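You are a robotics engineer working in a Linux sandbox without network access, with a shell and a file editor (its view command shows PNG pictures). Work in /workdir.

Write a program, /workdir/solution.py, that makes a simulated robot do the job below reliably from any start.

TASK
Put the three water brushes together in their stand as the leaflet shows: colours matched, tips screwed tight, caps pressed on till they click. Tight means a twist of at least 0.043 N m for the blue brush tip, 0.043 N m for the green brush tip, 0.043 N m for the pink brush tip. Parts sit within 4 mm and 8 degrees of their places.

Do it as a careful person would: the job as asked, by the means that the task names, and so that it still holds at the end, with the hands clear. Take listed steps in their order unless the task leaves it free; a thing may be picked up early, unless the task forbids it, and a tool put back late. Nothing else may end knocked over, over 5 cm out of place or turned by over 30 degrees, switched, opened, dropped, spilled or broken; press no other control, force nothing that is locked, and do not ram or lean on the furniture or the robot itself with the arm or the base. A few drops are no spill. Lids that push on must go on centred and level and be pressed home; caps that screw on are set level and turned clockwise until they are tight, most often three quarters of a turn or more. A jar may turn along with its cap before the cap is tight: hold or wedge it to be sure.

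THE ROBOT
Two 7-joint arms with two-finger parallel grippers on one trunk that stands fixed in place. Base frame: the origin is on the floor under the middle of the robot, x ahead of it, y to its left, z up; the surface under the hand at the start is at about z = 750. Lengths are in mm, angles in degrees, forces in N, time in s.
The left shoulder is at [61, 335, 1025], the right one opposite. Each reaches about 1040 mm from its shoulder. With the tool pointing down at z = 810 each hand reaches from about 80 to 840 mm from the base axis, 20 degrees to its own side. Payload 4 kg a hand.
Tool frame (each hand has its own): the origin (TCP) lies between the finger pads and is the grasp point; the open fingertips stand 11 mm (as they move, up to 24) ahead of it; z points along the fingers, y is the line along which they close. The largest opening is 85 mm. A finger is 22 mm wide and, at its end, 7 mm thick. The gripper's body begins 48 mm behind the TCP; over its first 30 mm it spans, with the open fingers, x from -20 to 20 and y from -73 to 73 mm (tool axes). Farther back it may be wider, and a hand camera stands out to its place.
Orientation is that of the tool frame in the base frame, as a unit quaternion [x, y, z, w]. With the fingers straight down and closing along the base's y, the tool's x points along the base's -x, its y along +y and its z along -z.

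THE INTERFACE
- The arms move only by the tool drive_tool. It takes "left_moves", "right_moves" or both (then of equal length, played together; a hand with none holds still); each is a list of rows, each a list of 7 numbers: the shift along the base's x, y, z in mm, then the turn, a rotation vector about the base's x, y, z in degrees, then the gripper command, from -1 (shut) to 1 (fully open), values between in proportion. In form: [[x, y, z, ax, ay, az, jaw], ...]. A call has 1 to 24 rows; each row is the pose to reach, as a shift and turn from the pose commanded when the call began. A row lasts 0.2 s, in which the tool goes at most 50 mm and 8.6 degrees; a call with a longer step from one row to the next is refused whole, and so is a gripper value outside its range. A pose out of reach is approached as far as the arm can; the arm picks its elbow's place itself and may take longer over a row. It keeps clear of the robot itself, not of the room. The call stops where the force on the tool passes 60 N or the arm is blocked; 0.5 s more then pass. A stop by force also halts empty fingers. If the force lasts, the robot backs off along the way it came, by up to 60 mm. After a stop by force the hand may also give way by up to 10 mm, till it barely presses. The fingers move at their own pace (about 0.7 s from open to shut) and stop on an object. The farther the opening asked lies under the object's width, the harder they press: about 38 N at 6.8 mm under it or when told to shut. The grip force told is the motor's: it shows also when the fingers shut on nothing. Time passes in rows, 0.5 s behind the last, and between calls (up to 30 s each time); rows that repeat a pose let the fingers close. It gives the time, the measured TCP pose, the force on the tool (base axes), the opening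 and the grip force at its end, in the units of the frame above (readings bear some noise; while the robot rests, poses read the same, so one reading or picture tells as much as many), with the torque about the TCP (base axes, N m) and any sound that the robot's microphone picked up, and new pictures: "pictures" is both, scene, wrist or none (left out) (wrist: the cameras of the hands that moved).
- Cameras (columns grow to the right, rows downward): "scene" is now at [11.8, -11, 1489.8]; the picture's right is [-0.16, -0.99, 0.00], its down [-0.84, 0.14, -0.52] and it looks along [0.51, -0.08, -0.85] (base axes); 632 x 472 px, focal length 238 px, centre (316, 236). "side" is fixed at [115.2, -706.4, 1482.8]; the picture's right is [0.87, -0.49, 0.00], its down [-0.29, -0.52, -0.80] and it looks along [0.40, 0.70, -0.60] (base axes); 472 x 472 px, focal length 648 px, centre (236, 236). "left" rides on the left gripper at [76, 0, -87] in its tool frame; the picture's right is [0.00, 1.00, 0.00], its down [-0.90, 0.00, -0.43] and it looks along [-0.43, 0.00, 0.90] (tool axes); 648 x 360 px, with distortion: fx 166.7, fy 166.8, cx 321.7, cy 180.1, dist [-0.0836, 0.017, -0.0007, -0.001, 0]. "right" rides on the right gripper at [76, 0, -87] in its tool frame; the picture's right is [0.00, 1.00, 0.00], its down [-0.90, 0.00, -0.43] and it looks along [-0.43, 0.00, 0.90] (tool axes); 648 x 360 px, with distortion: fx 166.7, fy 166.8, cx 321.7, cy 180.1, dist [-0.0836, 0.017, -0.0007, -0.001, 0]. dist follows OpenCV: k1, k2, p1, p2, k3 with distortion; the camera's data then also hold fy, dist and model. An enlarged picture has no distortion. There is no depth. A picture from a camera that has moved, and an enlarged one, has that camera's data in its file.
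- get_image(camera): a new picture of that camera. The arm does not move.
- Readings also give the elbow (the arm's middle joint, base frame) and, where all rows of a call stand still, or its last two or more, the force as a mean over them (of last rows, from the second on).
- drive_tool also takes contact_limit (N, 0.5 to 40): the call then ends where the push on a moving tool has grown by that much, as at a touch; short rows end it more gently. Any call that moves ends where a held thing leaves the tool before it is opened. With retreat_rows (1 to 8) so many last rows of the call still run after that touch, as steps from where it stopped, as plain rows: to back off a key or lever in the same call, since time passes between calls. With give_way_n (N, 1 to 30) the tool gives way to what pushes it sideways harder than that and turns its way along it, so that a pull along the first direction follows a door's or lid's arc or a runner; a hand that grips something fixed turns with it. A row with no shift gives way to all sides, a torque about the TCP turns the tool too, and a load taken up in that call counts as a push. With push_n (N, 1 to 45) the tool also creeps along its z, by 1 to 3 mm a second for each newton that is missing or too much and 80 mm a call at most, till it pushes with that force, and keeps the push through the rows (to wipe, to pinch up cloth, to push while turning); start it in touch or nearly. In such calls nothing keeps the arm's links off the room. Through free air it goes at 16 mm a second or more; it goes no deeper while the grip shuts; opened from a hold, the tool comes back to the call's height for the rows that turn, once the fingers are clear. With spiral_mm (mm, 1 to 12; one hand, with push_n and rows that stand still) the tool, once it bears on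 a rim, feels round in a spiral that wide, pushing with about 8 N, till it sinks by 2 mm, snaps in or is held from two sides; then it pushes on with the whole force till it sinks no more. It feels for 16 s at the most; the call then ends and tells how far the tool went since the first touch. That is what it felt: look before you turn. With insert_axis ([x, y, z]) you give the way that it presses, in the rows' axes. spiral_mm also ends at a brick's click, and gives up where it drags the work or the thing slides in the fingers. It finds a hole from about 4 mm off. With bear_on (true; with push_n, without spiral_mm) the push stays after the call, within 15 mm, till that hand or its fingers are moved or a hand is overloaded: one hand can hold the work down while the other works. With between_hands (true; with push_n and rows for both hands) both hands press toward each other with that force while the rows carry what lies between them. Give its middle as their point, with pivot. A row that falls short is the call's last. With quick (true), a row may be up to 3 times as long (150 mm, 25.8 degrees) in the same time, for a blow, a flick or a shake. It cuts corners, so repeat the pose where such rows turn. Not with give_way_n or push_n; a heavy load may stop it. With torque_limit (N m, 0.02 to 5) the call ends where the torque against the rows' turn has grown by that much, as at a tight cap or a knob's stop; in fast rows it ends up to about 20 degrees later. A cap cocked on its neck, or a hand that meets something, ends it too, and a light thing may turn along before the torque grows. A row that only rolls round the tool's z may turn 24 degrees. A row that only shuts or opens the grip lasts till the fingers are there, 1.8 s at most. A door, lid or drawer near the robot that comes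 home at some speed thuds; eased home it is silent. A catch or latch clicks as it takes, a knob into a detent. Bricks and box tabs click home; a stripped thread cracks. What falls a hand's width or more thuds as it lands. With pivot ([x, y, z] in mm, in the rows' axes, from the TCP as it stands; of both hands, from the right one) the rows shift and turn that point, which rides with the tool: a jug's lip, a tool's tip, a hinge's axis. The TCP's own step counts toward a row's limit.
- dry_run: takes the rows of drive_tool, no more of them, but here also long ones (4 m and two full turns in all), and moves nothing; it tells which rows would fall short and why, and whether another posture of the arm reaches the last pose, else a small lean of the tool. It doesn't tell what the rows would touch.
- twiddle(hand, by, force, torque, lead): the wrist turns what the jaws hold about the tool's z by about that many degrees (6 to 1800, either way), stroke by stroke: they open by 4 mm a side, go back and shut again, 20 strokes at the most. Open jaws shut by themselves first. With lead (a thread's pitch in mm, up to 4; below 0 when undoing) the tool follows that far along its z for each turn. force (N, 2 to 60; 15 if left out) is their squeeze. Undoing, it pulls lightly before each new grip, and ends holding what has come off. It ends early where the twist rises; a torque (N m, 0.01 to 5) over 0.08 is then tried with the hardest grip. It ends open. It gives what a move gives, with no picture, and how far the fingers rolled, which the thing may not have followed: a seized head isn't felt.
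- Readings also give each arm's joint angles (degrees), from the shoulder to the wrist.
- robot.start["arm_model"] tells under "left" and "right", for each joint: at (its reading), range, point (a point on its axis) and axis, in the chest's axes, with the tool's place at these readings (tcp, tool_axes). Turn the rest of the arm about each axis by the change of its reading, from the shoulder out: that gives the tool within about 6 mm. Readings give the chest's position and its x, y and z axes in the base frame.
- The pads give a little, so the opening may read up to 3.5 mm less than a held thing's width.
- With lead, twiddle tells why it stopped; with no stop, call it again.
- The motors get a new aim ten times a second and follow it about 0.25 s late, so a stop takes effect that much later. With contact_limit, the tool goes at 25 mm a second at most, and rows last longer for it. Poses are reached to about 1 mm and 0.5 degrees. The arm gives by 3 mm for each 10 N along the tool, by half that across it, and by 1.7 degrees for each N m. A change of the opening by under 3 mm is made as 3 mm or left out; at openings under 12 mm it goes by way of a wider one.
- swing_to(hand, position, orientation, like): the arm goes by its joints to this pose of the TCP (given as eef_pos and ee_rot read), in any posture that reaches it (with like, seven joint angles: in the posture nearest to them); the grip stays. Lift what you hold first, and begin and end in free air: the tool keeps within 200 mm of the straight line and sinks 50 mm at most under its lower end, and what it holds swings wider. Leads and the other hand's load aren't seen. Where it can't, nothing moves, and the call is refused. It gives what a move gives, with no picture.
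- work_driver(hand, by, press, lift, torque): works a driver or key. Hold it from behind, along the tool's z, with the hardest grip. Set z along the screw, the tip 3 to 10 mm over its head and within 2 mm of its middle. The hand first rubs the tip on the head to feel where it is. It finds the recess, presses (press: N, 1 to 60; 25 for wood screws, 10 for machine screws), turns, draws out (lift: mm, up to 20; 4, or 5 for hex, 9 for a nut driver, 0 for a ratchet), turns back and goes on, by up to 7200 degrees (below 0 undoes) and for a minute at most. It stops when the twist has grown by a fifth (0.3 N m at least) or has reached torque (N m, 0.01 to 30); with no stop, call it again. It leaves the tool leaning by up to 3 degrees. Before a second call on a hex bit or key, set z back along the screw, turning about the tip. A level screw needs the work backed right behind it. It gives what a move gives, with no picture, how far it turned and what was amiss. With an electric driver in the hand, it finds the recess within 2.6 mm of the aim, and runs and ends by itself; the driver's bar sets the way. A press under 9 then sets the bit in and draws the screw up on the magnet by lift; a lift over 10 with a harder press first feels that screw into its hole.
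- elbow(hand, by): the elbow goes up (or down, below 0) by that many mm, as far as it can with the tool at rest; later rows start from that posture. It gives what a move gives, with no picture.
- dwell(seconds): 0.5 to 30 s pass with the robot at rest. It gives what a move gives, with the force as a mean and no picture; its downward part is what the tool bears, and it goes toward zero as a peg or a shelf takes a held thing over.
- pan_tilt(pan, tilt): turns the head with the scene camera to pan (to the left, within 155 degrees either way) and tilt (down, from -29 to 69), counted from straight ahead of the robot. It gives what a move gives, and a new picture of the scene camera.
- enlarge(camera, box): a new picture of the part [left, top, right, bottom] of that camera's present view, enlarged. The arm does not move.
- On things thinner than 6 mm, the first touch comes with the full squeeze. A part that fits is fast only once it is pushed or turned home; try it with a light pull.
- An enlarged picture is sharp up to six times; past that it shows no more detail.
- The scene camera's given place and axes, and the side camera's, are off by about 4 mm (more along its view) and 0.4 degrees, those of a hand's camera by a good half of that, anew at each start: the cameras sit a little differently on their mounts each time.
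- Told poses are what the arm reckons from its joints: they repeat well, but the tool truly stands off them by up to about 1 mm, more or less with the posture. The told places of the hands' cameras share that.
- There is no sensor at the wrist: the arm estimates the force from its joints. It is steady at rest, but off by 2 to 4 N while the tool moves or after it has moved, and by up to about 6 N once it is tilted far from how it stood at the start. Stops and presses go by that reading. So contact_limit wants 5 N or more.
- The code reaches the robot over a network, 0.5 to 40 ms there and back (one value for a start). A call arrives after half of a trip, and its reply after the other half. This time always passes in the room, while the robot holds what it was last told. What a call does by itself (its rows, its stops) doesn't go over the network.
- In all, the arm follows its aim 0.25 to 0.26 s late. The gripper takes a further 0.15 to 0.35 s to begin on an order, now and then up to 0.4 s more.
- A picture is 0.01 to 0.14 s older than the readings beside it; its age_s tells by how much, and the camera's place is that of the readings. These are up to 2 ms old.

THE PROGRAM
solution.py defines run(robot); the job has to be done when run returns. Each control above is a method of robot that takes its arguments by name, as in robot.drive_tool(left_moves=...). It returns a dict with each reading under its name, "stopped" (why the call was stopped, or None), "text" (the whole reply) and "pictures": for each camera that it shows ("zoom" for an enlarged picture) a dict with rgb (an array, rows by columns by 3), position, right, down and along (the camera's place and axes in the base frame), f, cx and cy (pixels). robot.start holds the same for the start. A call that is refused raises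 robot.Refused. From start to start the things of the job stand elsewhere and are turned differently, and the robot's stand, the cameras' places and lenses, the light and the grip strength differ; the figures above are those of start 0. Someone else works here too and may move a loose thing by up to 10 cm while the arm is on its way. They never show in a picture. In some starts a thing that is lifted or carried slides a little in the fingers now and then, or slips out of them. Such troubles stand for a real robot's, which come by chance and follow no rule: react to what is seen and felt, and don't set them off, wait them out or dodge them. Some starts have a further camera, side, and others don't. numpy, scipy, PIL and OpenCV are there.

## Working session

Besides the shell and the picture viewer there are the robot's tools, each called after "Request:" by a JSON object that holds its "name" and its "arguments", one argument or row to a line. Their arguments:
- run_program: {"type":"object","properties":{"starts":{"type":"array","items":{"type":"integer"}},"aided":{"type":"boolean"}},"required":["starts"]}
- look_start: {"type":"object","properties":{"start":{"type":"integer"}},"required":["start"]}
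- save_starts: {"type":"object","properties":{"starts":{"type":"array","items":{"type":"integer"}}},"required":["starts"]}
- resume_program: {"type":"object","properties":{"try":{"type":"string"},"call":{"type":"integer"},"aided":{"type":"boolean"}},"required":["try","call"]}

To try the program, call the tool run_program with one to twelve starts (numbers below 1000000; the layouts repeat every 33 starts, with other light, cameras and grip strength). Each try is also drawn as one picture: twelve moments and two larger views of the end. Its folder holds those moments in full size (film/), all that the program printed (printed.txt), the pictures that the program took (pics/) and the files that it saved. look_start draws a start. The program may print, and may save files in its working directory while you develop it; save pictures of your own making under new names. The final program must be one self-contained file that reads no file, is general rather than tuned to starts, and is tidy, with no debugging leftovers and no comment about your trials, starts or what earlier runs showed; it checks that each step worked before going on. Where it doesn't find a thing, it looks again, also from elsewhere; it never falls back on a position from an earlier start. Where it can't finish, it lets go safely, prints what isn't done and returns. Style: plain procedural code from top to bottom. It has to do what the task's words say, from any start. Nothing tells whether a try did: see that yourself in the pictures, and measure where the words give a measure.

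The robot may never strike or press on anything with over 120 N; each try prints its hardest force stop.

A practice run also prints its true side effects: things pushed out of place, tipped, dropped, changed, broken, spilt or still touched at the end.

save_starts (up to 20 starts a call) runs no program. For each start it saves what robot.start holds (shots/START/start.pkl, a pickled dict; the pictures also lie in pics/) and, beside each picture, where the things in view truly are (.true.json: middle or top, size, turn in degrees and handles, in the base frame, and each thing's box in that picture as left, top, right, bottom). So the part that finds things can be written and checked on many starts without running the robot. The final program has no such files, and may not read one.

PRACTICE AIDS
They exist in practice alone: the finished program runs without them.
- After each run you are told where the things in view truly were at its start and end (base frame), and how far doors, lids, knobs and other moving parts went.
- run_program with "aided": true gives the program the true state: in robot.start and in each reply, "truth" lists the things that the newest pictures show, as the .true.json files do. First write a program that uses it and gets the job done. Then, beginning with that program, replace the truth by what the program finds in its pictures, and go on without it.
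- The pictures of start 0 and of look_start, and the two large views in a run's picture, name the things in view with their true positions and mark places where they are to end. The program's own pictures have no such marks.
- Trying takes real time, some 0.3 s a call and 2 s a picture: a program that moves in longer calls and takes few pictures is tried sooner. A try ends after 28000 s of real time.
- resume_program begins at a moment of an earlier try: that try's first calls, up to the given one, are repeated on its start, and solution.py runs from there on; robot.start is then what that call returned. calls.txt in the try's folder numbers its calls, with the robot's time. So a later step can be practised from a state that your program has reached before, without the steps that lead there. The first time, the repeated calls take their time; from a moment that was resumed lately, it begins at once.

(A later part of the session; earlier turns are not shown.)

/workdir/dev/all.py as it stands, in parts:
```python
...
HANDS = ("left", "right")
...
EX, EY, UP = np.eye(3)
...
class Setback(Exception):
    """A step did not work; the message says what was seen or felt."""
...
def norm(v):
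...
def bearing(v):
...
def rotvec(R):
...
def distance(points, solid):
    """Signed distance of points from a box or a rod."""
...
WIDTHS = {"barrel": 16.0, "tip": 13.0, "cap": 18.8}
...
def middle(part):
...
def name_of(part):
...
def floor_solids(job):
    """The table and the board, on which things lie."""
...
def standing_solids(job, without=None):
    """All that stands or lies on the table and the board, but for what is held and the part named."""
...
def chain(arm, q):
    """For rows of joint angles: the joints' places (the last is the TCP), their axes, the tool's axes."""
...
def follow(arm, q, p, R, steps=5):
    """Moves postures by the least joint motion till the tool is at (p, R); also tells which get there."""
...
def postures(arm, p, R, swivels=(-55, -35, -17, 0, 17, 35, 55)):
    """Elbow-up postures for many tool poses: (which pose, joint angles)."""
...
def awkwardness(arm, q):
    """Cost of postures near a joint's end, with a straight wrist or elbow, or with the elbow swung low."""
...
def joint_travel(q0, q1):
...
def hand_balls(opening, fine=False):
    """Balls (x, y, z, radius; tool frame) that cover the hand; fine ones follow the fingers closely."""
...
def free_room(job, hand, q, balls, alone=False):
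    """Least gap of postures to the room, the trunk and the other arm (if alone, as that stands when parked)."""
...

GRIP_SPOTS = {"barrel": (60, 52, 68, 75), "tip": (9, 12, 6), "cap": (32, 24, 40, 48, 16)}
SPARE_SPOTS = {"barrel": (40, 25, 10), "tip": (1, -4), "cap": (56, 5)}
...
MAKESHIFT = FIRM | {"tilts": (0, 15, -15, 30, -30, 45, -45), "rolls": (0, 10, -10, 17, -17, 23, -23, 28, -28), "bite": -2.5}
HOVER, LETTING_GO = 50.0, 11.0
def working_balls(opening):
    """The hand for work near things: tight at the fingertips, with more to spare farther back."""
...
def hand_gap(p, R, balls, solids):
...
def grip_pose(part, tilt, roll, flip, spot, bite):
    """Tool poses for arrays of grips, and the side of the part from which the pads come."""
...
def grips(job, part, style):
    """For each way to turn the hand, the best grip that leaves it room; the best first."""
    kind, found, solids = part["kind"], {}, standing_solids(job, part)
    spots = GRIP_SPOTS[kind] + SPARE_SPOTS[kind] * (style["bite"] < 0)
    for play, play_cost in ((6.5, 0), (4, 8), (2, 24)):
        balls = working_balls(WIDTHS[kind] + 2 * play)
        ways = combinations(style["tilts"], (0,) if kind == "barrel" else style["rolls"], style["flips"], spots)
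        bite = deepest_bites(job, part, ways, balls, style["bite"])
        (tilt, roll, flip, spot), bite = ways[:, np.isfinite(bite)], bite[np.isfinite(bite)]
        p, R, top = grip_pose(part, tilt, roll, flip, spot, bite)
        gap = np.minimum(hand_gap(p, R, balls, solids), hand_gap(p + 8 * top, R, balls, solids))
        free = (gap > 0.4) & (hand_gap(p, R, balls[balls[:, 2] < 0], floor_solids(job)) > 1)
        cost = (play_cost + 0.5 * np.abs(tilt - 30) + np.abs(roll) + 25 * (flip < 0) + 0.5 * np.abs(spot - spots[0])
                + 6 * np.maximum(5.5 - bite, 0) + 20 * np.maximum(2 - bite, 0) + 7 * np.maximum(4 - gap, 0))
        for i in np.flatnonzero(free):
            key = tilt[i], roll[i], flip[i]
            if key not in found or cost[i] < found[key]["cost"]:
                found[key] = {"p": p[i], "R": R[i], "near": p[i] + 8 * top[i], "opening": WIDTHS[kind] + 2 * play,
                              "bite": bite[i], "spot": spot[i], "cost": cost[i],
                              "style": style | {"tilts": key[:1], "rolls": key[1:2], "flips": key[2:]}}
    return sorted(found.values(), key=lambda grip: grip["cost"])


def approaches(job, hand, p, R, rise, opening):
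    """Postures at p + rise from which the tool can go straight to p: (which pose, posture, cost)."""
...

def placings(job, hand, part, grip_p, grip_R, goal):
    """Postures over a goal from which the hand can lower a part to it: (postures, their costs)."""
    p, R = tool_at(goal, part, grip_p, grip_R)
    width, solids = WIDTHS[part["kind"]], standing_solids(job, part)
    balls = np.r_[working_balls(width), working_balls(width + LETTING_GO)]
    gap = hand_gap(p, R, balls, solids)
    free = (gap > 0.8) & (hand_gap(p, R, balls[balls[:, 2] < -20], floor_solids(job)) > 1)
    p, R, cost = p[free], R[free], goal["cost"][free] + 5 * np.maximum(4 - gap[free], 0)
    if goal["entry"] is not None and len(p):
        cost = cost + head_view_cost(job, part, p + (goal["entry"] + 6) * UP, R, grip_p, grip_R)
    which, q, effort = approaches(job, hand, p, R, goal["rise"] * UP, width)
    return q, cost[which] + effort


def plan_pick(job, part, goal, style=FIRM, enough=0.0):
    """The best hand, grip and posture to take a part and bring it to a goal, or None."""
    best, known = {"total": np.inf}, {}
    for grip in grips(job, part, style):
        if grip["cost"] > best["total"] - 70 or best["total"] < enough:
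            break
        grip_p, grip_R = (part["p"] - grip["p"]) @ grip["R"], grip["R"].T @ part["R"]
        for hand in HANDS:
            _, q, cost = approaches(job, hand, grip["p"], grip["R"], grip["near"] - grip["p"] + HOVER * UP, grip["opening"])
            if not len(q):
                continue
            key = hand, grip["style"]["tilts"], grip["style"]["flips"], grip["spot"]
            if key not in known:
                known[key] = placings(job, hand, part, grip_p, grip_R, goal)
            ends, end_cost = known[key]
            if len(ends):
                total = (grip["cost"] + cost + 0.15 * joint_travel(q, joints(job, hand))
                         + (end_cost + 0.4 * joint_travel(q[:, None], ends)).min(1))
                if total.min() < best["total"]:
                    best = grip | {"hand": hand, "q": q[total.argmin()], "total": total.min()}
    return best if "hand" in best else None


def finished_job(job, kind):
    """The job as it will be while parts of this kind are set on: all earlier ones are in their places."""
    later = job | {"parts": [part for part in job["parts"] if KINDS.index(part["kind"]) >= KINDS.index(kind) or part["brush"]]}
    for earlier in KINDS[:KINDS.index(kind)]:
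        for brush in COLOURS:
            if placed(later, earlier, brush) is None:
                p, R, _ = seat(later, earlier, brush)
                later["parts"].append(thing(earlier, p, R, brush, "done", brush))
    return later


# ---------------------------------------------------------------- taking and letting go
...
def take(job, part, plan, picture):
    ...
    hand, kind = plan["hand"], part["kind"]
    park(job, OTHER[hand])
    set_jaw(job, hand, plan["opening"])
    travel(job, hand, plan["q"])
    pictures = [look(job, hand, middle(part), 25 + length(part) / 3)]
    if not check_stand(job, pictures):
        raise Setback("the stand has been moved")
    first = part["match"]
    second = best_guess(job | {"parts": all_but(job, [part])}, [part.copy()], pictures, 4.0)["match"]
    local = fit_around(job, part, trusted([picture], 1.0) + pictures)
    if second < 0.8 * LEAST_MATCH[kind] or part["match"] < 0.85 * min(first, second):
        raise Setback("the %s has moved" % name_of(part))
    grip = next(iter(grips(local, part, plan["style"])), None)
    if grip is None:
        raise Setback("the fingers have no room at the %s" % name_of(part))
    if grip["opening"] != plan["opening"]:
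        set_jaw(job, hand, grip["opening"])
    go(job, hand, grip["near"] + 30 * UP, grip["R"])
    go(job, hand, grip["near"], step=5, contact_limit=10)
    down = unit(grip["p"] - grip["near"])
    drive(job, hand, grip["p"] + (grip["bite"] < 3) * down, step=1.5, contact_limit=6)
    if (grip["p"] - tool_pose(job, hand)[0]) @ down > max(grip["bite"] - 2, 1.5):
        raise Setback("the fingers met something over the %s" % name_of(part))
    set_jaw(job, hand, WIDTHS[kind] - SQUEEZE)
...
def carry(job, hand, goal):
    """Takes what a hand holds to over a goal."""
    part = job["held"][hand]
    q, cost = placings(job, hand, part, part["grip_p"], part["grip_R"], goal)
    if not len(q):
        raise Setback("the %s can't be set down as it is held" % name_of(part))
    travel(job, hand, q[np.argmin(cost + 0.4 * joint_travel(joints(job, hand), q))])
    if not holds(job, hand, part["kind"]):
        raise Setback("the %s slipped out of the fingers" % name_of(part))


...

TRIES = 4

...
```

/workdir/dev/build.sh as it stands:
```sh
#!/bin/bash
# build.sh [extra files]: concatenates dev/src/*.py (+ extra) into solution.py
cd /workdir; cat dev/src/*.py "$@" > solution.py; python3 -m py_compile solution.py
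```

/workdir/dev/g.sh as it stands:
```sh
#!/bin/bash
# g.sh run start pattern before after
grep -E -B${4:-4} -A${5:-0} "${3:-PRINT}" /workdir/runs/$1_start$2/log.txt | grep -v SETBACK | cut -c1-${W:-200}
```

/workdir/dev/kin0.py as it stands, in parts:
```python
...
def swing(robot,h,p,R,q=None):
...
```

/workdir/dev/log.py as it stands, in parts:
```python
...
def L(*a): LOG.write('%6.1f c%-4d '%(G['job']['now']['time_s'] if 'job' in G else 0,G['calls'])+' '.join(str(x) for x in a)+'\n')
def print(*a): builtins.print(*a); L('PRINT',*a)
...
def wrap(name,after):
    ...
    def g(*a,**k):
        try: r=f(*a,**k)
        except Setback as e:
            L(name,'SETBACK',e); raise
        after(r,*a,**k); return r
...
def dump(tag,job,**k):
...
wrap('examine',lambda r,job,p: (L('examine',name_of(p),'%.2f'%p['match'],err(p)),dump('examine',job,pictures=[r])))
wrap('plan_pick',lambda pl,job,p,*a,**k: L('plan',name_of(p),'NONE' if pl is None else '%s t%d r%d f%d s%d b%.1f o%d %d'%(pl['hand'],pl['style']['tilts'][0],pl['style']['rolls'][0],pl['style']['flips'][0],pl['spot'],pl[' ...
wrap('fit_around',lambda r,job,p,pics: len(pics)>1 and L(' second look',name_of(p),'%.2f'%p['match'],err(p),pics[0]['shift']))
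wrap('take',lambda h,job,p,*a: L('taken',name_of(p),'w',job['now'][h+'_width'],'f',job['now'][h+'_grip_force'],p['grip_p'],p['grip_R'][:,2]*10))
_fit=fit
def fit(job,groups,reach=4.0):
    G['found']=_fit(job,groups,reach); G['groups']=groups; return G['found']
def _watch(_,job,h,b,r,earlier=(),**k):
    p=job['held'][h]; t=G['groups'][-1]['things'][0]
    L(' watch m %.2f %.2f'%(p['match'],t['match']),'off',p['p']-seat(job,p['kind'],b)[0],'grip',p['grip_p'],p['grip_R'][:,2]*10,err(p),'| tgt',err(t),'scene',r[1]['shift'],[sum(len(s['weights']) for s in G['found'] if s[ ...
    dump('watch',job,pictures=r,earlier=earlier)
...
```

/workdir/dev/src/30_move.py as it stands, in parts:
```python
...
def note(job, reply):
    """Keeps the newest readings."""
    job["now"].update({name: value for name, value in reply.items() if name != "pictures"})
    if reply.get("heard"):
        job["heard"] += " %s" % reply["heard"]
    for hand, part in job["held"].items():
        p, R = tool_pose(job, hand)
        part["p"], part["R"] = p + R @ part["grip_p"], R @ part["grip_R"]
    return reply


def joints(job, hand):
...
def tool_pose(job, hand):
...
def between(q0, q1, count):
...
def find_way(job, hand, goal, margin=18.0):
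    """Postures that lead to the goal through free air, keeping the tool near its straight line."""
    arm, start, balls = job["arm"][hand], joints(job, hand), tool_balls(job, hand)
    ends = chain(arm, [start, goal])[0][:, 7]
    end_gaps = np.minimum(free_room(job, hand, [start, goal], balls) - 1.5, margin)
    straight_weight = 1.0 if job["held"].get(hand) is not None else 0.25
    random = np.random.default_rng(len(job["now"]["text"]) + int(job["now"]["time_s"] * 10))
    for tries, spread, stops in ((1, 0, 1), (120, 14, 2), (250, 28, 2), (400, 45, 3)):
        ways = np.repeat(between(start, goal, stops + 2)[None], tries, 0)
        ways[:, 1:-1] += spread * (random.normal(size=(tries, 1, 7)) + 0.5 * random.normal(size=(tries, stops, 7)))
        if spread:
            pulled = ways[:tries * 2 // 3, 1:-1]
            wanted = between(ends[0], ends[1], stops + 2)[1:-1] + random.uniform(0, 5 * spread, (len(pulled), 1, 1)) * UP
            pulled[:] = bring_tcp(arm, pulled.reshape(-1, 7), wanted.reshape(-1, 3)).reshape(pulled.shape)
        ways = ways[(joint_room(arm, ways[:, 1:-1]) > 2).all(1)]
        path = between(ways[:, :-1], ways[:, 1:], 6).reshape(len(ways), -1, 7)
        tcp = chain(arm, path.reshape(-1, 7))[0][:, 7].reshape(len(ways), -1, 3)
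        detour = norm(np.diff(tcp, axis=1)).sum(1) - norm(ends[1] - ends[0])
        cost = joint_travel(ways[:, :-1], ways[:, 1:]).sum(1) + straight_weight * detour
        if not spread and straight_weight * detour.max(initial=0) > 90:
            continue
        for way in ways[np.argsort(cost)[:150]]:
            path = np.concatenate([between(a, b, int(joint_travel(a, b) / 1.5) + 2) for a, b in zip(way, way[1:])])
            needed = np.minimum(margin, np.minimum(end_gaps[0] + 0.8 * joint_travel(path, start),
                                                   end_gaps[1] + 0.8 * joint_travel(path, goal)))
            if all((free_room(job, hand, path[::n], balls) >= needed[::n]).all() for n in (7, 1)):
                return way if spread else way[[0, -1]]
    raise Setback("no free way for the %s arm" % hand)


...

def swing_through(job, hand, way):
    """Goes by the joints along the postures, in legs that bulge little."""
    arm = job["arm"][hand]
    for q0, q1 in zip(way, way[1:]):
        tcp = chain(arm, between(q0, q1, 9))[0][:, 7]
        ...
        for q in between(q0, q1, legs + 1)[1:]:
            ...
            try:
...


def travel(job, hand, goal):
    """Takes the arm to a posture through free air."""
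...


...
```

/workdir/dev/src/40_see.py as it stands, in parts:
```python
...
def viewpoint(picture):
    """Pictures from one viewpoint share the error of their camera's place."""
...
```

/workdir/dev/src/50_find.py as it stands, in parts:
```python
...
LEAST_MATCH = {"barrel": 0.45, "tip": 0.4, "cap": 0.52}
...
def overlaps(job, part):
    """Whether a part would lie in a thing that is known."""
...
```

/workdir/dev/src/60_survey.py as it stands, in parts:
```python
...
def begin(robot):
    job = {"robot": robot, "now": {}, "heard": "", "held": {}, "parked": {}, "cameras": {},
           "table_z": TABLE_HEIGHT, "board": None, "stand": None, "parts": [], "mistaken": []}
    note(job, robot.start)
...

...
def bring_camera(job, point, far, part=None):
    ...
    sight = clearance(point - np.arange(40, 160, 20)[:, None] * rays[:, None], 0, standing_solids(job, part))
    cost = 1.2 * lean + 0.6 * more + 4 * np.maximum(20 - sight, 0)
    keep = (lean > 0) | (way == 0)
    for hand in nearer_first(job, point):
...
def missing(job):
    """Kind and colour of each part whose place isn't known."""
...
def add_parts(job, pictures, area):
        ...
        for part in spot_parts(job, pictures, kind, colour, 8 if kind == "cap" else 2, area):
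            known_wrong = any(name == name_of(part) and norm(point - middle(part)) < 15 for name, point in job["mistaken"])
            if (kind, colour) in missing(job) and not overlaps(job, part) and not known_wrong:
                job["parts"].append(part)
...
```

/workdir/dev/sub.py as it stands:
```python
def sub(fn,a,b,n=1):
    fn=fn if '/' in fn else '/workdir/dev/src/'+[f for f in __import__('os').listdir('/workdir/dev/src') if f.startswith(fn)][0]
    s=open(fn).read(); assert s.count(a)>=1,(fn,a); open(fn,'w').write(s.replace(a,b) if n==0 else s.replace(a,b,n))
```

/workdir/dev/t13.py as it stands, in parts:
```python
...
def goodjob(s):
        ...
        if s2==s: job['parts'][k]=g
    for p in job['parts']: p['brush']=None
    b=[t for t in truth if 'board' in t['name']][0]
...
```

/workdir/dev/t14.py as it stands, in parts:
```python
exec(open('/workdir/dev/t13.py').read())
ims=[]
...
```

```bash
cd /workdir && python3 - <<'E'
exec(open('/workdir/dev/sub.py').read())
# swings
s=open('dev/src/30_move.py').read()
a=s.index('def swing_through'); b=s.index('def travel')
s=s[:a]+'''def swing(job, hand, q):
    """Goes by the joints to a posture; tells whether the arm agreed to."""
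    places, _, R = chain(job["arm"][hand], q)
    try:
        reply = note(job, job["robot"].swing_to(hand=hand, position=places[0, 7].tolist(), like=q.tolist(),
                                                orientation=Rotation.from_matrix(R[0]).as_quat().tolist()))
    except job["robot"].Refused:
        return False
    job["aim"][hand] = tool_pose(job, hand) if reply["stopped"] else (places[0, 7], R[0])
    if reply["stopped"]:
        raise Setback("the %s arm was stopped on its way: %s" % (hand, reply["stopped"]))
    return True


def is_short_leg(arm, path):
    """Whether the tool bulges and sinks so little along a path that the arm takes it in one swing."""
    tcp = chain(arm, path)[0][:, 7]
    return (norm(tcp - between(tcp[0], tcp[-1], len(tcp))).max() < 80 and tcp[[0, -1], 2].min() - tcp[:, 2].min() < 25
            and np.abs(path[-1] - path[0]).max() < 150)


def swing_through(job, hand, way):
    """Follows a way of postures leg by leg, with stops at easy postures; tells whether the arm kept to it."""
    arm = job["arm"][hand]
    for q0, q1 in zip(way, way[1:]):
        path = between(q0, q1, 21)
        while len(path) > 1:
            stops = [1] + [i for i in range(2, len(path)) if is_short_leg(arm, path[:i + 1])]
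            cost = np.r_[awkwardness(arm, path[:-1]), 0] - 6 * np.arange(len(path))
            stop = next((i for i in sorted(stops, key=lambda i: cost[i])[:9:2] if swing(job, hand, path[i])), None)
            if stop is None or np.abs(joints(job, hand) - path[stop]).max() > 20:
                return False
            path = path[stop:]
    return True


'''+s[b:]
open('dev/src/30_move.py','w').write(s)
sub('30','''        cost = joint_travel(ways[:, :-1], ways[:, 1:]).sum(1) + straight_weight * detour
''','''        cost = joint_travel(ways[:, :-1], ways[:, 1:]).sum(1) + straight_weight * detour
        cost += awkwardness(arm, ways[:, 1:-1].reshape(-1, 7)).reshape(len(ways), stops).sum(1)
''')
sub('30','''    random = np.random.default_rng(len(job["now"]["text"]) + int(job["now"]["time_s"] * 10))
''','''    random = job["random"]
''')
sub('60','''"parts": [], "mistaken": []}''','''"parts": [], "mistaken": [],
           "random": np.random.default_rng(0)}''')
sub('60','''4 * np.maximum(20 - sight, 0)
''','''4 * np.maximum(20 - sight, 0) + job["random"].uniform(0, 15, len(p))
''')
sub('60','''            known_wrong = any(name == name_of(part) and norm(point - middle(part)) < 15 for name, point in job["mistaken"])
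            if (kind, colour) in missing(job) and not overlaps(job, part) and not known_wrong:''','''            doubts = sum(name == name_of(part) and norm(point - middle(part)) < 25 for name, point in job["mistaken"])
            if (kind, colour) in missing(job) and not overlaps(job, part) and part["match"] > LEAST_MATCH[kind] + 0.1 * doubts:''')
# planning
sub('70','''"tip": (9, 12, 6),''','''"tip": (9, 12, 7),''')
sub('70','''        free = (gap > 0.4) & (hand_gap(p, R, balls[balls[:, 2] < 0], floor_solids(job)) > 1)
''','''        gap = np.minimum(gap, hand_gap(p, R, balls[balls[:, 2] < 0], floor_solids(job)))
''')
sub('70','np.flatnonzero(free):','np.flatnonzero(gap > 0.4):')
sub('70','''                              "bite": bite[i], "spot": spot[i], "cost": cost[i],
                              "style": style | {"tilts": key[:1], "rolls": key[1:2], "flips": key[2:]}}''','''                              "tilt": tilt[i], "roll": roll[i], "flip": flip[i], "spot": spot[i], "bite": bite[i],
                              "grip_p": (part["p"] - p[i]) @ R[i], "grip_R": R[i].T @ part["R"], "cost": cost[i]}''')
sub('70','''def placings(job, hand, part, grip_p, grip_R, goal):
    """Postures over a goal from which the hand can lower a part to it: (postures, their costs)."""
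''','''def placings(job, hand, part, grip, goal, least_gap):
    """Postures over a goal from which the hand can lower a part to it: (postures, their costs)."""
    grip_p, grip_R = grip["grip_p"], grip["grip_R"]
''')
sub('70','(gap > 0.8) &','(gap > least_gap) &')
sub('70','''        grip_p, grip_R = (part["p"] - grip["p"]) @ grip["R"], grip["R"].T @ part["R"]
        for hand''','''        for hand''')
sub('70','''key = hand, grip["style"]["tilts"], grip["style"]["flips"], grip["spot"]''','''key = hand, grip["tilt"], grip["flip"], grip["spot"]''')
sub('70','placings(job, hand, part, grip_p, grip_R, goal)','placings(job, hand, part, grip, goal, 1.0)')
sub('70','''"total": total.min()}
    return best if "hand" in best else None
''','''"total": total.min()}
    return best | {"goal": goal, "style": style} if "hand" in best else None


def revised_grip(job, part, plan):
    """The best grip that is much like the planned one, for the part as it is now seen."""
    hand, style = plan["hand"], plan["style"]
    alike = {"tilts": [tilt for tilt in style["tilts"] if abs(tilt - plan["tilt"]) <= 15], "flips": [plan["flip"]],
             "rolls": [roll for roll in style["rolls"] if abs(roll - plan["roll"]) <= 10]}
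    for grip in sorted(grips(job, part, style | alike), key=lambda grip: grip["cost"] + norm(rotvec(grip["R"] @ plan["R"].T))):
        q, reached = follow(job["arm"][hand], joints(job, hand), grip["p"], grip["R"], 8)
        if reached[0] and len(placings(job, hand, part, grip, plan["goal"], 0.4)[0]):
            return grip
    raise Setback("the fingers have no room at the %s" % name_of(part))
''')
sub('80','''    grip = next(iter(grips(local, part, plan["style"])), None)
    if grip is None:
        raise Setback("the fingers have no room at the %s" % name_of(part))
''','''    grip = revised_grip(local, part, plan)
''')
sub('80','''placings(job, hand, part, part["grip_p"], part["grip_R"], goal)''','''placings(job, hand, part, part, goal, -1.0)''')
sub('80','''[part.copy()], pictures, 4.0)["match"]''','''[part.copy()], pictures, 4.0, 3)["match"]''')
sub('90','TRIES = 4','TRIES = 6')
s=open('dev/log.py').read()
s=s.replace("pl['style']['tilts'][0],pl['style']['rolls'][0],pl['style']['flips'][0]","pl['tilt'],pl['roll'],pl['flip']")
s=s.replace("""def fit(job,groups,reach=4.0):
    G['found']=_fit(job,groups,reach); G['groups']=groups; return G['found']""","""def fit(job,groups,*a,**k):
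    r=_fit(job,groups,*a,**k); G['found']=r['found']; G['shifts']=r['shifts']; G['groups']=groups; return r
G['pics']=[]
wrap('as_picture',lambda r,*a: G.update(pics=G['pics'][-5:]+[r]))
wrap('revised_grip',lambda pl,job,p,plan: L(' revised t%d r%d f%d s%d b%.1f o%d'%(pl['tilt'],pl['roll'],pl['flip'],pl['spot'],pl['bite'],pl['opening']-WIDTHS[p['kind']])))""")
s=s.replace("pics[0]['shift']","G['shifts'][viewpoint(pics[0])]").replace("r[1]['shift']","G['shifts'][viewpoint(r[1])]")
s=s.replace("""            L(name,'SETBACK',e); raise""","""            if not getattr(e,'seen',0):
                e.seen=1; L(name,'SETBACK',e); dump('fail',a[0]|{'failed':[x for x in a if isinstance(x,dict) and 'kind' in x]},pictures=G['pics'])
            raise""")
s=s.replace("stand'],[c","stand'],[c")
open('dev/log.py','w').write(s)
s=open('dev/t13.py').read().replace("pl['style']['tilts'][0],pl['style']['rolls'][0],pl['style']['flips'][0]","pl['tilt'],pl['roll'],pl['flip']").replace("    for p in job['parts']: p['brush']=None","    job['random']=np.random.default_rng(0)\n    for p in job['parts']: p['brush']=None")
open('dev/t13.py','w').write(s)
E
dev/build.sh dev/log.py; ls /tmp/fits.pkl && python3 dev/t13.py 0 4 6 11 13
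```

```text
/tmp/fits.pkl
0 tp:NONE -> r t15 r-10 f1 s-4 b3.5 o8 109 5s
4 tg:NONE -> r t-15 r-10 f1 s9 b2.5 o8 127 7s
6 bg:r t20 r0 f1 s60 b5.0 o8 141 | tg:NONE -> r t0 r-28 f1 s-4 b-2.5 o13 315 9s
11 bg:r t10 r0 f1 s60 b5.0 o13 149 | tb:NONE -> NONE | tg:NONE -> l t30 r23 f1 s-4 b2.5 o8 165 7s
13 tb:NONE -> l t0 r23 f1 s12 b-2.0 o8 271 6s
```

```bash
cd /workdir && cat > dev/t17.py <<'E'
exec(open('/workdir/dev/t13.py').read())
job=goodjob(11); part=[p for p in job['parts'] if p['kind']=='tip' and p['colour']=='blue'][0]
b=job['board']; st=job['stand']
print('board',b['p'],bearing(b['R'][:,0]),'part',middle(part),(middle(part)-b['p'])@b['R'],part['R'][:,2]@b['R'],'in stand frame',(middle(part)-st['p'])@st['R'],part['R'][:,2]@st['R'],'stand',(st['p']-b['p'])@b['R'])
G=grips(job,part,MAKESHIFT); print(len(G))
for g in G[:14]:
    o=[]
    for h in HANDS:
        w,q=postures(job['arm'][h],g['near']+HOVER*UP,g['R']); o.append((len(q),len(approaches(job,h,g['p'],g['R'],g['near']-g['p']+HOVER*UP,g['opening'])[1]), free_room(job,h,q,hand_balls(g['opening']),True).max().round() if len(q) else None))
    print(g['tilt'],g['roll'],g['flip'],g['spot'],g['bite'],round(g['cost']),o)
E
python3 dev/t17.py
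```

```text
board [ 534.15 -102.85  762.  ] 45.0 part [744.07 105.25 769.03] [295.59  -1.29   7.03] [ 0.18 -0.98  0.04] in stand frame [ 66.67  14.7  -28.97] [ 0.26 -0.97  0.04] stand [227.95 -10.58  36.  ]
2
15.0 0.0 1.0 12.0 5.0 60 [(0, 0, None), (0, 0, None)]
15.0 0.0 -1.0 12.0 5.0 85 [(0, 0, None), (0, 0, None)]
```

View /workdir/shots/11/pics/000_scene.png

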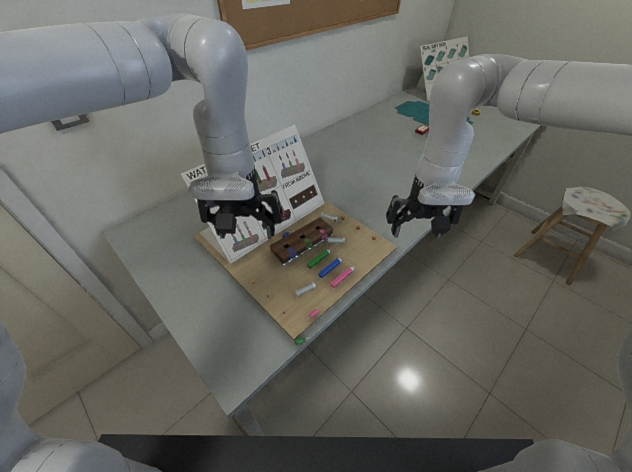

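```bash
cd /workdir && cat >> dev/t17.py <<'E'
print(np.diff(job['arm']['left']['points'][[1,3,5,7],2]))
sol=standing_solids(job,part)
for play in (6.5,4,2):
  balls=working_balls(13+2*play)
  for tilt in (0,-15,-30,15):
    for roll in (0,10,-10):
        p,R,top=grip_pose(part,*np.array([[tilt,roll,1,9,4.]]).T)
        C=p[0]+balls[:,:3]@R[0].T
        d=np.array([distance(C,s)-balls[:,3] for s in sol]); i,j=np.unravel_index(d.argmin(),d.shape)
        print(play,tilt,roll,'gap %.1f'%d.min(),'solid',i,'ball',balls[j].round(),end=' | ')
    print()
E
python3 dev/t17.py | tail -13
```

```text
[420.77 314.39 309.5 ]
6.5 0 0 gap -5.5 solid 7 ball [-4. 29. -7.  4.] | 6.5 0 10 gap -9.6 solid 7 ball [-4. 29. -7.  4.] | 6.5 0 -10 gap -8.5 solid 6 ball [  0. -53. -66.  19.] | 
6.5 -15 0 gap -5.6 solid 7 ball [-4. 29. -7.  4.] | 6.5 -15 10 gap -10.8 solid 7 ball [-4. 29. -7.  4.] | 6.5 -15 -10 gap -6.2 solid 6 ball [  0. -53. -66.  19.] | 
6.5 -30 0 gap -7.3 solid 7 ball [-4. 29. -7.  4.] | 6.5 -30 10 gap -11.5 solid 7 ball [-4. 29. -7.  4.] | 6.5 -30 -10 gap -6.8 solid 6 ball [  0. -53. -66.  19.] | 
6.5 15 0 gap -2.9 solid 7 ball [-4. 29. -7.  4.] | 6.5 15 10 gap -8.4 solid 7 ball [-4. 29. -7.  4.] | 6.5 15 -10 gap -11.0 solid 6 ball [  0. -53. -66.  19.] | 
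4 0 0 gap -3.1 solid 7 ball [-4. 27. -7.  4.] | 4 0 10 gap -7.2 solid 7 ball [-4. 27. -7.  4.] | 4 0 -10 gap -8.0 solid 6 ball [  0. -53. -66.  19.] | 
4 -15 0 gap -4.2 solid 7 ball [-4. 27. -7.  4.] | 4 -15 10 gap -8.4 solid 7 ball [-4. 27. -7.  4.] | 4 -15 -10 gap -5.7 solid 6 ball [  0. -53. -66.  19.] | 
4 -30 0 gap -5.1 solid 7 ball [-4. 27. -7.  4.] | 4 -30 10 gap -10.2 solid 7 ball [ -5.  28. -18.  10.] | 4 -30 -10 gap -6.2 solid 6 ball [  0. -53. -66.  19.] | 
4 15 0 gap -1.7 solid 7 ball [-4. 27. -7.  4.] | 4 15 10 gap -6.6 solid 7 ball [-4. 27. -7.  4.] | 4 15 -10 gap -10.5 solid 6 ball [  0. -53. -66.  19.] | 
2 0 0 gap -1.5 solid 7 ball [ -5.  26. -18.  10.] | 2 0 10 gap -6.7 solid 7 ball [ -5.  26. -18.  10.] | 2 0 -10 gap -7.5 solid 6 ball [  0. -52. -66.  19.] | 
2 -15 0 gap -2.2 solid 7 ball [-4. 25. -7.  4.] | 2 -15 10 gap -6.9 solid 7 ball [ -5.  26. -18.  10.] | 2 -15 -10 gap -5.2 solid 6 ball [  0. -52. -66.  19.] | 
2 -30 0 gap -4.8 solid 7 ball [ -5.  26. -18.  10.] | 2 -30 10 gap -9.9 solid 7 ball [ -5.  26. -18.  10.] | 2 -30 -10 gap -5.8 solid 6 ball [  0. -52. -66.  19.] | 
2 15 0 gap 0.2 solid 7 ball [-4. 25. -7.  4.] | 2 15 10 gap -5.9 solid 7 ball [  5.  26. -18.  10.] | 2 15 -10 gap -10.0 solid 6 ball [  0. -52. -66.  19.] | 
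```

Request:
{"name": "run_program", "arguments": {
  "starts": [2,5,7,8,9,10,12,13,14,15],
  "aided": true
}}

```text
start 2: the program ran to its end; ended at 902 s after 462 calls; force stops 0; side effects: none; picture: runs/023_start2/film.png
truly, at the start (base frame, mm): water brush stand middle [439.0, 3.0, 780.0], turned 84.0 degrees; blue brush barrel middle [295.0, 46.0, 770.0], turned 90.0 degrees; green brush barrel middle [345.0, 46.0, 770.0], turned 90.0 degrees; pink brush barrel middle [245.0, 46.0, 770.0], turned 90.0 degrees; blue brush tip middle [245.0, 148.0, 769.0], turned -153.0 degrees; water brush cap middle [312.0, -99.0, 771.0], turned 174.0 degrees; green brush tip middle [285.0, 144.0, 767.0], turned 18.0 degrees; water brush cap middle [487.0, -149.0, 771.0], turned -42.0 degrees; pink brush tip middle [425.0, 190.0, 767.0], turned 38.0 degrees; water brush cap middle [362.0, -212.0, 759.0], turned 131.0 degrees; leaflet middle [622.0, 50.0, 895.0], turned -90.0 degrees; water brush drawing board middle [465.0, 50.0, 762.0], turned -90.0 degrees
truly, at the end (base frame, mm): water brush stand middle [439.0, 3.0, 780.0], turned 84.0 degrees; blue brush barrel middle [432.0, -61.0, 818.0], turned 81.0 degrees; green brush barrel middle [439.0, 3.0, 818.0], turned -97.0 degrees; pink brush barrel middle [446.0, 68.0, 818.0], turned -98.0 degrees; blue brush tip middle [432.0, -61.0, 879.0], turned -113.0 degrees; water brush cap middle [432.0, -61.0, 884.0], turned -141.0 degrees; green brush tip middle [439.0, 3.0, 881.0], turned -142.0 degrees; water brush cap middle [439.0, 3.0, 884.0], turned -174.0 degrees; pink brush tip middle [446.0, 68.0, 883.0], turned 85.0 degrees; water brush cap middle [446.0, 68.0, 884.0],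 turned 112.0 degrees
All three brushes are together.
robot time 902, cpu 48, calls 458

start 5: the program ran to its end; ended at 938 s after 469 calls; force stops 0; side effects: none; picture: runs/023_start5/film.png
truly, at the start (base frame, mm): water brush stand middle [419.0, 172.0, 780.0], turned 91.0 degrees; blue brush barrel middle [295.0, 195.0, 770.0], turned 89.0 degrees; green brush barrel middle [345.0, 195.0, 770.0], turned 89.0 degrees; pink brush barrel middle [245.0, 195.0, 770.0], turned 89.0 degrees; blue brush tip middle [209.0, 318.0, 769.0], turned -93.0 degrees; water brush cap middle [489.0, 217.0, 771.0], turned -156.0 degrees; green brush tip middle [260.0, 70.0, 768.0], turned -130.0 degrees; water brush cap middle [458.0, -25.0, 771.0], turned 91.0 degrees; pink brush tip middle [426.0, 415.0, 768.0], turned -179.0 degrees; water brush cap middle [498.0, 80.0, 771.0], turned -28.0 degrees; leaflet middle [622.0, 200.0, 895.0], turned -90.0 degrees; water brush drawing board middle [465.0, 200.0, 762.0], turned -90.0 degrees
truly, at the end (base frame, mm): water brush stand middle [419.0, 172.0, 780.0], turned 91.0 degrees; blue brush barrel middle [420.0, 107.0, 818.0], turned -90.0 degrees; green brush barrel middle [420.0, 172.0, 818.0], turned -1.0 degrees; pink brush barrel middle [418.0, 237.0, 818.0], turned -92.0 degrees; blue brush tip middle [420.0, 107.0, 879.0], turned -31.0 degrees; water brush cap middle [420.0, 172.0, 884.0], turned 110.0 degrees; green brush tip middle [420.0, 172.0, 881.0], turned 29.0 degrees; water brush cap middle [418.0, 237.0, 884.0], turned -29.0 degrees; pink brush tip middle [418.0, 237.0, 883.0], turned 42.0 degrees; water brush cap middle [420.0, 107.0, 884.0], turned 172.0 degrees
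The barrel of the green brush: the green barrel has moved.
The barrel of the green brush: the green barrel is not where it was seen.
All three brushes are together.
robot time 938, cpu 62, calls 469

start 7: the program ran to its end; ended at 871 s after 445 calls; force stops 0; side effects: none; picture: runs/023_start7/film.png
truly, at the start (base frame, mm): water brush stand middle [520.0, 100.0, 780.0], turned -90.0 degrees; blue brush barrel middle [395.0, 96.0, 770.0], turned 89.0 degrees; green brush barrel middle [445.0, 96.0, 770.0], turned 89.0 degrees; pink brush barrel middle [345.0, 96.0, 770.0], turned 89.0 degrees; blue brush tip middle [306.0, 68.0, 769.0], turned -150.0 degrees; water brush cap middle [371.0, 12.0, 771.0], turned -47.0 degrees; green brush tip middle [342.0, 174.0, 768.0], turned 157.0 degrees; water brush cap middle [561.0, -118.0, 771.0], turned -14.0 degrees; pink brush tip middle [386.0, 173.0, 768.0], turned -94.0 degrees; water brush cap middle [351.0, -44.0, 771.0], turned -143.0 degrees; water brush drawing board middle [565.0, 100.0, 762.0], turned -90.0 degrees; leaflet middle [722.0, 100.0, 895.0], turned -90.0 degrees
truly, at the end (base frame, mm): water brush stand middle [520.0, 100.0, 780.0], turned -90.0 degrees; blue brush barrel middle [520.0, 165.0, 818.0], turned -90.0 degrees; green brush barrel middle [520.0, 100.0, 818.0], turned -93.0 degrees; pink brush barrel middle [520.0, 35.0, 818.0], turned 87.0 degrees; blue brush tip middle [520.0, 165.0, 879.0], turned 44.0 degrees; water brush cap middle [520.0, 100.0, 884.0], turned -15.0 degrees; green brush tip middle [520.0, 100.0, 881.0], turned 160.0 degrees; water brush cap middle [520.0, 35.0, 884.0], turned -160.0 degrees; pink brush tip middle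 [520.0, 35.0, 883.0], turned 43.0 degrees; water brush cap middle [520.0, 165.0, 884.0], turned -30.0 degrees
All three brushes are together.
robot time 871, cpu 46, calls 433

start 8: the program ran to its end; ended at 857 s after 446 calls; force stops 0; side effects: none; picture: runs/023_start8/film.png
truly, at the start (base frame, mm): water brush stand middle [470.0, 200.0, 780.0], turned -90.0 degrees; blue brush barrel middle [345.0, 195.0, 770.0], turned 89.0 degrees; green brush barrel middle [395.0, 195.0, 770.0], turned 89.0 degrees; pink brush barrel middle [295.0, 195.0, 770.0], turned 89.0 degrees; blue brush tip middle [428.0, 333.0, 769.0], turned -9.0 degrees; water brush cap middle [551.0, 105.0, 771.0], turned 150.0 degrees; green brush tip middle [377.0, 390.0, 768.0], turned -103.0 degrees; water brush cap middle [355.0, 117.0, 771.0], turned -89.0 degrees; pink brush tip middle [472.0, 443.0, 755.0], turned 136.0 degrees; water brush cap middle [258.0, 235.0, 771.0], turned 16.0 degrees; water brush drawing board middle [515.0, 200.0, 762.0], turned -90.0 degrees; leaflet middle [672.0, 200.0, 895.0], turned -90.0 degrees
truly, at the end (base frame, mm): water brush stand middle [470.0, 200.0, 780.0], turned -90.0 degrees; blue brush barrel middle [470.0, 265.0, 818.0], turned -91.0 degrees; green brush barrel middle [470.0, 200.0, 818.0], turned -91.0 degrees; pink brush barrel middle [470.0, 135.0, 818.0], turned 89.0 degrees; blue brush tip middle [470.0, 265.0, 879.0], turned 93.0 degrees; water brush cap middle [470.0, 200.0, 884.0], turned -3.0 degrees; green brush tip middle [470.0, 200.0, 881.0], turned -84.0 degrees; water brush cap middle [470.0, 265.0, 884.0], turned 180.0 degrees; pink brush tip middle [470.0, 135.0, 883.0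], turned -121.0 degrees; water brush cap middle [470.0, 135.0, 884.0], turned 165.0 degrees
All three brushes are together.
robot time 857, cpu 47, calls 446

start 9: the program ran to its end; ended at 1022 s after 504 calls; force stops 0; side effects: none; picture: runs/023_start9/film.png
truly, at the start (base frame, mm): water brush stand middle [488.0, 88.0, 780.0], turned -70.0 degrees; blue brush barrel middle [345.0, 96.0, 770.0], turned 90.0 degrees; green brush barrel middle [395.0, 96.0, 770.0], turned 90.0 degrees; pink brush barrel middle [295.0, 96.0, 770.0], turned 90.0 degrees; blue brush tip middle [541.0, 230.0, 769.0], turned 20.0 degrees; water brush cap middle [339.0, 21.0, 771.0], turned 36.0 degrees; green brush tip middle [327.0, -24.0, 768.0], turned 150.0 degrees; water brush cap middle [425.0, 234.0, 771.0], turned 128.0 degrees; pink brush tip middle [305.0, 249.0, 768.0], turned -46.0 degrees; water brush cap middle [345.0, -129.0, 771.0], turned 129.0 degrees; leaflet middle [672.0, 100.0, 895.0], turned -90.0 degrees; water brush drawing board middle [515.0, 100.0, 762.0], turned -90.0 degrees
truly, at the end (base frame, mm): water brush stand middle [488.0, 88.0, 780.0], turned -70.0 degrees; blue brush barrel middle [466.0, 149.0, 818.0], turned 20.0 degrees; green brush barrel middle [488.0, 88.0, 818.0], turned 108.0 degrees; pink brush barrel middle [510.0, 27.0, 818.0], turned 108.0 degrees; blue brush tip middle [466.0, 149.0, 879.0], turned 83.0 degrees; water brush cap middle [510.0, 27.0, 884.0], turned -68.0 degrees; green brush tip middle [488.0, 88.0, 881.0], turned -72.0 degrees; water brush cap middle [488.0, 88.0, 884.0], turned -35.0 degrees; pink brush tip middle [510.0, 27.0, 883.0], turned -99.0 degrees; water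 brush cap middle [466.0, 149.0, 884.0], turned 39.0 degrees
The barrel of the blue brush: the blue barrel can't be set down as it is held.
The cap of the blue brush: the left arm was stopped on its way: stopped (left hand): the held thing left the tool; the commanded pose is now the measured one.
All three brushes are together.
robot time 1022, cpu 53, calls 502

start 10: the program ran to its end; ended at 988 s after 488 calls; force stops 0; side effects: none; picture: runs/023_start10/film.png
truly, at the start (base frame, mm): water brush stand middle [545.0, 180.0, 780.0], turned -99.0 degrees; blue brush barrel middle [395.0, 146.0, 770.0], turned 91.0 degrees; green brush barrel middle [445.0, 146.0, 770.0], turned 91.0 degrees; pink brush barrel middle [345.0, 146.0, 770.0], turned 91.0 degrees; blue brush tip middle [339.0, 384.0, 769.0], turned -13.0 degrees; water brush cap middle [513.0, -139.0, 759.0], turned -97.0 degrees; green brush tip middle [459.0, 304.0, 767.0], turned 160.0 degrees; water brush cap middle [574.0, -22.0, 771.0], turned 52.0 degrees; pink brush tip middle [586.0, 361.0, 767.0], turned 139.0 degrees; water brush cap middle [309.0, 150.0, 771.0], turned 45.0 degrees; water brush drawing board middle [565.0, 150.0, 762.0], turned -90.0 degrees; leaflet middle [722.0, 150.0, 895.0], turned -90.0 degrees
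truly, at the end (base frame, mm): water brush stand middle [545.0, 180.0, 780.0], turned -99.0 degrees; blue brush barrel middle [555.0, 244.0, 818.0], turned -100.0 degrees; green brush barrel middle [545.0, 180.0, 818.0], turned -101.0 degrees; pink brush barrel middle [534.0, 116.0, 818.0], turned 80.0 degrees; blue brush tip middle [555.0, 244.0, 879.0], turned 115.0 degrees; water brush cap middle [534.0, 116.0, 884.0], turned -108.0 degrees; green brush tip middle [545.0, 180.0, 881.0], turned -56.0 degrees; water brush cap middle [545.0, 180.0, 884.0], turned 175.0 degrees; pink brush tip middle [534.0, 116.0, 883.0], turned -55.0 degrees; water brush cap middle [555.0, 244.0, 884.0], turned -13.0 degrees
The cap of the pink brush: the right arm was stopped on its way: stopped (right hand): the held thing left the tool; the commanded pose is now the measured one.
All three brushes are together.
robot time 988, cpu 58, calls 488

start 12: the program ran to its end; ended at 1129 s after 576 calls; force stops 0; side effects: none; picture: runs/023_start12/film.png
truly, at the start (base frame, mm): water brush stand middle [470.0, 0.0, 780.0], turned -90.0 degrees; blue brush barrel middle [345.0, -4.0, 770.0], turned 89.0 degrees; green brush barrel middle [395.0, -4.0, 770.0], turned 89.0 degrees; pink brush barrel middle [295.0, -4.0, 770.0], turned 89.0 degrees; blue brush tip middle [361.0, 137.0, 769.0], turned 97.0 degrees; water brush cap middle [312.0, -170.0, 771.0], turned 61.0 degrees; green brush tip middle [276.0, -89.0, 767.0], turned 119.0 degrees; water brush cap middle [473.0, -153.0, 771.0], turned 132.0 degrees; pink brush tip middle [537.0, 242.0, 755.0], turned 50.0 degrees; water brush cap middle [267.0, -207.0, 771.0], turned -96.0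 degrees; water brush drawing board middle [515.0, 0.0, 762.0], turned -90.0 degrees; leaflet middle [672.0, 0.0, 895.0], turned -90.0 degrees
truly, at the end (base frame, mm): water brush stand middle [470.0, 0.0, 780.0], turned -90.0 degrees; blue brush barrel middle [470.0, 65.0, 818.0], turned -93.0 degrees; green brush barrel middle [470.0, 0.0, 818.0], turned 90.0 degrees; pink brush barrel middle [470.0, -65.0, 818.0], turned 87.0 degrees; blue brush tip middle [470.0, 65.0, 879.0], turned 71.0 degrees; water brush cap middle [470.0, -65.0, 884.0], turned -167.0 degrees; green brush tip middle [469.0, 0.0, 881.0], turned -78.0 degrees; water brush cap middle [470.0, 65.0, 884.0], turned -29.0 degrees; pink brush tip middle [470.0, -65.0, 883.0], turned -78.0 degrees; water brush cap middle [469.0, 0.0, 884.0], turned 102.0 degrees
The cap of the green brush: the green barrel is not where it was.
The cap of the green brush: the cap does not go into its place.
All three brushes are together.
robot time 1129, cpu 58, calls 572

start 13: the program ran to its end; ended at 794 s after 443 calls; force stops 0; side effects: none; picture: runs/023_start13/film.png
truly, at the start (base frame, mm): water brush stand middle [436.0, 7.0, 780.0], turned 100.0 degrees; blue brush barrel middle [295.0, -5.0, 770.0], turned 90.0 degrees; green brush barrel middle [345.0, -5.0, 770.0], turned 90.0 degrees; pink brush barrel middle [245.0, -5.0, 770.0], turned 90.0 degrees; blue brush tip middle [491.0, 243.0, 756.0], turned 172.0 degrees; water brush cap middle [272.0, -111.0, 771.0], turned 146.0 degrees; green brush tip middle [298.0, 66.0, 768.0], turned -180.0 degrees; water brush cap middle [468.0, -231.0, 771.0], turned -155.0 degrees; pink brush tip middle [350.0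, -98.0, 768.0], turned 85.0 degrees; water brush cap middle [462.0, -168.0, 771.0], turned -155.0 degrees; leaflet middle [622.0, 0.0, 895.0], turned -90.0 degrees; water brush drawing board middle [465.0, 0.0, 762.0], turned -90.0 degrees
truly, at the end (base frame, mm): water brush stand middle [436.0, 7.0, 780.0], turned 100.0 degrees; blue brush barrel middle [447.0, -58.0, 818.0], turned 100.0 degrees; green brush barrel middle [436.0, 7.0, 818.0], turned 98.0 degrees; pink brush barrel middle [424.0, 71.0, 818.0], turned -81.0 degrees; blue brush tip middle [492.0, 239.0, 756.0], turned -97.0 degrees; water brush cap middle [424.0, 71.0, 884.0], turned 40.0 degrees; green brush tip middle [436.0, 7.0, 881.0], turned -37.0 degrees; water brush cap middle [468.0, -231.0, 771.0], turned -155.0 degrees; pink brush tip middle [424.0, 71.0, 883.0], turned -36.0 degrees; water brush cap middle [436.0, 7.0, 884.0], turned -126.0 degrees
The tip of the blue brush: the fingers missed the blue tip.
The tip of the blue brush: the fingers missed the blue tip.
The tip of the blue brush: the fingers missed the blue tip.
The tip of the blue brush: the fingers missed the blue tip.
The tip of the blue brush: the fingers missed the blue tip.
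The tip of the blue brush: the fingers missed the blue tip.
Not done: tip of the blue brush, cap of the blue brush.
robot time 794, cpu 48, calls 439

start 14: the program ran to its end; ended at 929 s after 476 calls; force stops 0; side effects: none; picture: runs/023_start14/film.png
truly, at the start (base frame, mm): water brush stand middle [420.0, 50.0, 780.0], turned -90.0 degrees; blue brush barrel middle [295.0, 45.0, 770.0], turned 89.0 degrees; green brush barrel middle [345.0, 45.0, 770.0], turned 89.0 degrees; pink brush barrel middle [245.0, 45.0, 770.0], turned 89.0 degrees; blue brush tip middle [212.0, 106.0, 769.0], turned 51.0 degrees; water brush cap middle [226.0, -161.0, 771.0], turned -18.0 degrees; green brush tip middle [293.0, -56.0, 767.0], turned -160.0 degrees; water brush cap middle [455.0, -92.0, 771.0], turned 55.0 degrees; pink brush tip middle [343.0, -30.0, 767.0], turned 104.0 degrees; water brush cap middle [482.0, 11.0, 771.0], turned -16.0 degrees; leaflet middle [622.0, 50.0, 895.0], turned -90.0 degrees; water brush drawing board middle [465.0, 50.0, 762.0], turned -90.0 degrees
truly, at the end (base frame, mm): water brush stand middle [420.0, 50.0, 780.0], turned -90.0 degrees; blue brush barrel middle [420.0, 115.0, 818.0], turned -91.0 degrees; green brush barrel middle [420.0, 50.0, 818.0], turned -90.0 degrees; pink brush barrel middle [420.0, -15.0, 818.0], turned 88.0 degrees; blue brush tip middle [420.0, 115.0, 879.0], turned 76.0 degrees; water brush cap middle [420.0, -15.0, 884.0], turned 135.0 degrees; green brush tip middle [420.0, 50.0, 881.0], turned 120.0 degrees; water brush cap middle [420.0, 115.0, 884.0], turned 77.0 degrees; pink brush tip middle [420.0, -15.0, 883.0], turned -30.0 degrees; water brush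 cap middle [420.0, 50.0, 884.0], turned 83.0 degrees
The cap of the pink brush: the stand has been moved.
All three brushes are together.
robot time 929, cpu 59, calls 472

start 15: the program ran to its end; ended at 919 s after 465 calls; force stops 0; side effects: none; picture: runs/023_start15/film.png
truly, at the start (base frame, mm): water brush stand middle [614.0, -7.0, 780.0], turned 93.0 degrees; blue brush barrel middle [445.0, -4.0, 770.0], turned 92.0 degrees; green brush barrel middle [495.0, -4.0, 770.0], turned 92.0 degrees; pink brush barrel middle [395.0, -4.0, 770.0], turned 92.0 degrees; blue brush tip middle [367.0, 209.0, 769.0], turned -75.0 degrees; water brush cap middle [376.0, -264.0, 759.0], turned 38.0 degrees; green brush tip middle [572.0, 259.0, 756.0], turned 104.0 degrees; water brush cap middle [668.0, -244.0, 759.0], turned -91.0 degrees; pink brush tip middle [574.0, 139.0, 767.0], turned -92.0 degrees; water brush cap middle [588.0, -225.0, 771.0], turned -54.0 degrees; water brush drawing board middle [615.0, 0.0, 762.0], turned -90.0 degrees; leaflet middle [772.0, 0.0, 895.0], turned -90.0 degrees
truly, at the end (base frame, mm): water brush stand middle [615.0, -7.0, 780.0], turned 93.0 degrees; blue brush barrel middle [618.0, -72.0, 818.0], turned 90.0 degrees; green brush barrel middle [614.0, -7.0, 818.0], turned -90.0 degrees; pink brush barrel middle [611.0, 58.0, 818.0], turned -88.0 degrees; blue brush tip middle [618.0, -72.0, 879.0], turned -93.0 degrees; water brush cap middle [611.0, 58.0, 884.0], turned -6.0 degrees; green brush tip middle [614.0, -7.0, 881.0], turned 75.0 degrees; water brush cap middle [618.0, -72.0, 884.0], turned -155.0 degrees; pink brush tip middle [611.0, 58.0, 883.0], turned 60.0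 degrees; water brush cap middle [614.0, -7.0, 884.0], turned 165.0 degrees
All three brushes are together.
robot time 919, cpu 47, calls 465
```

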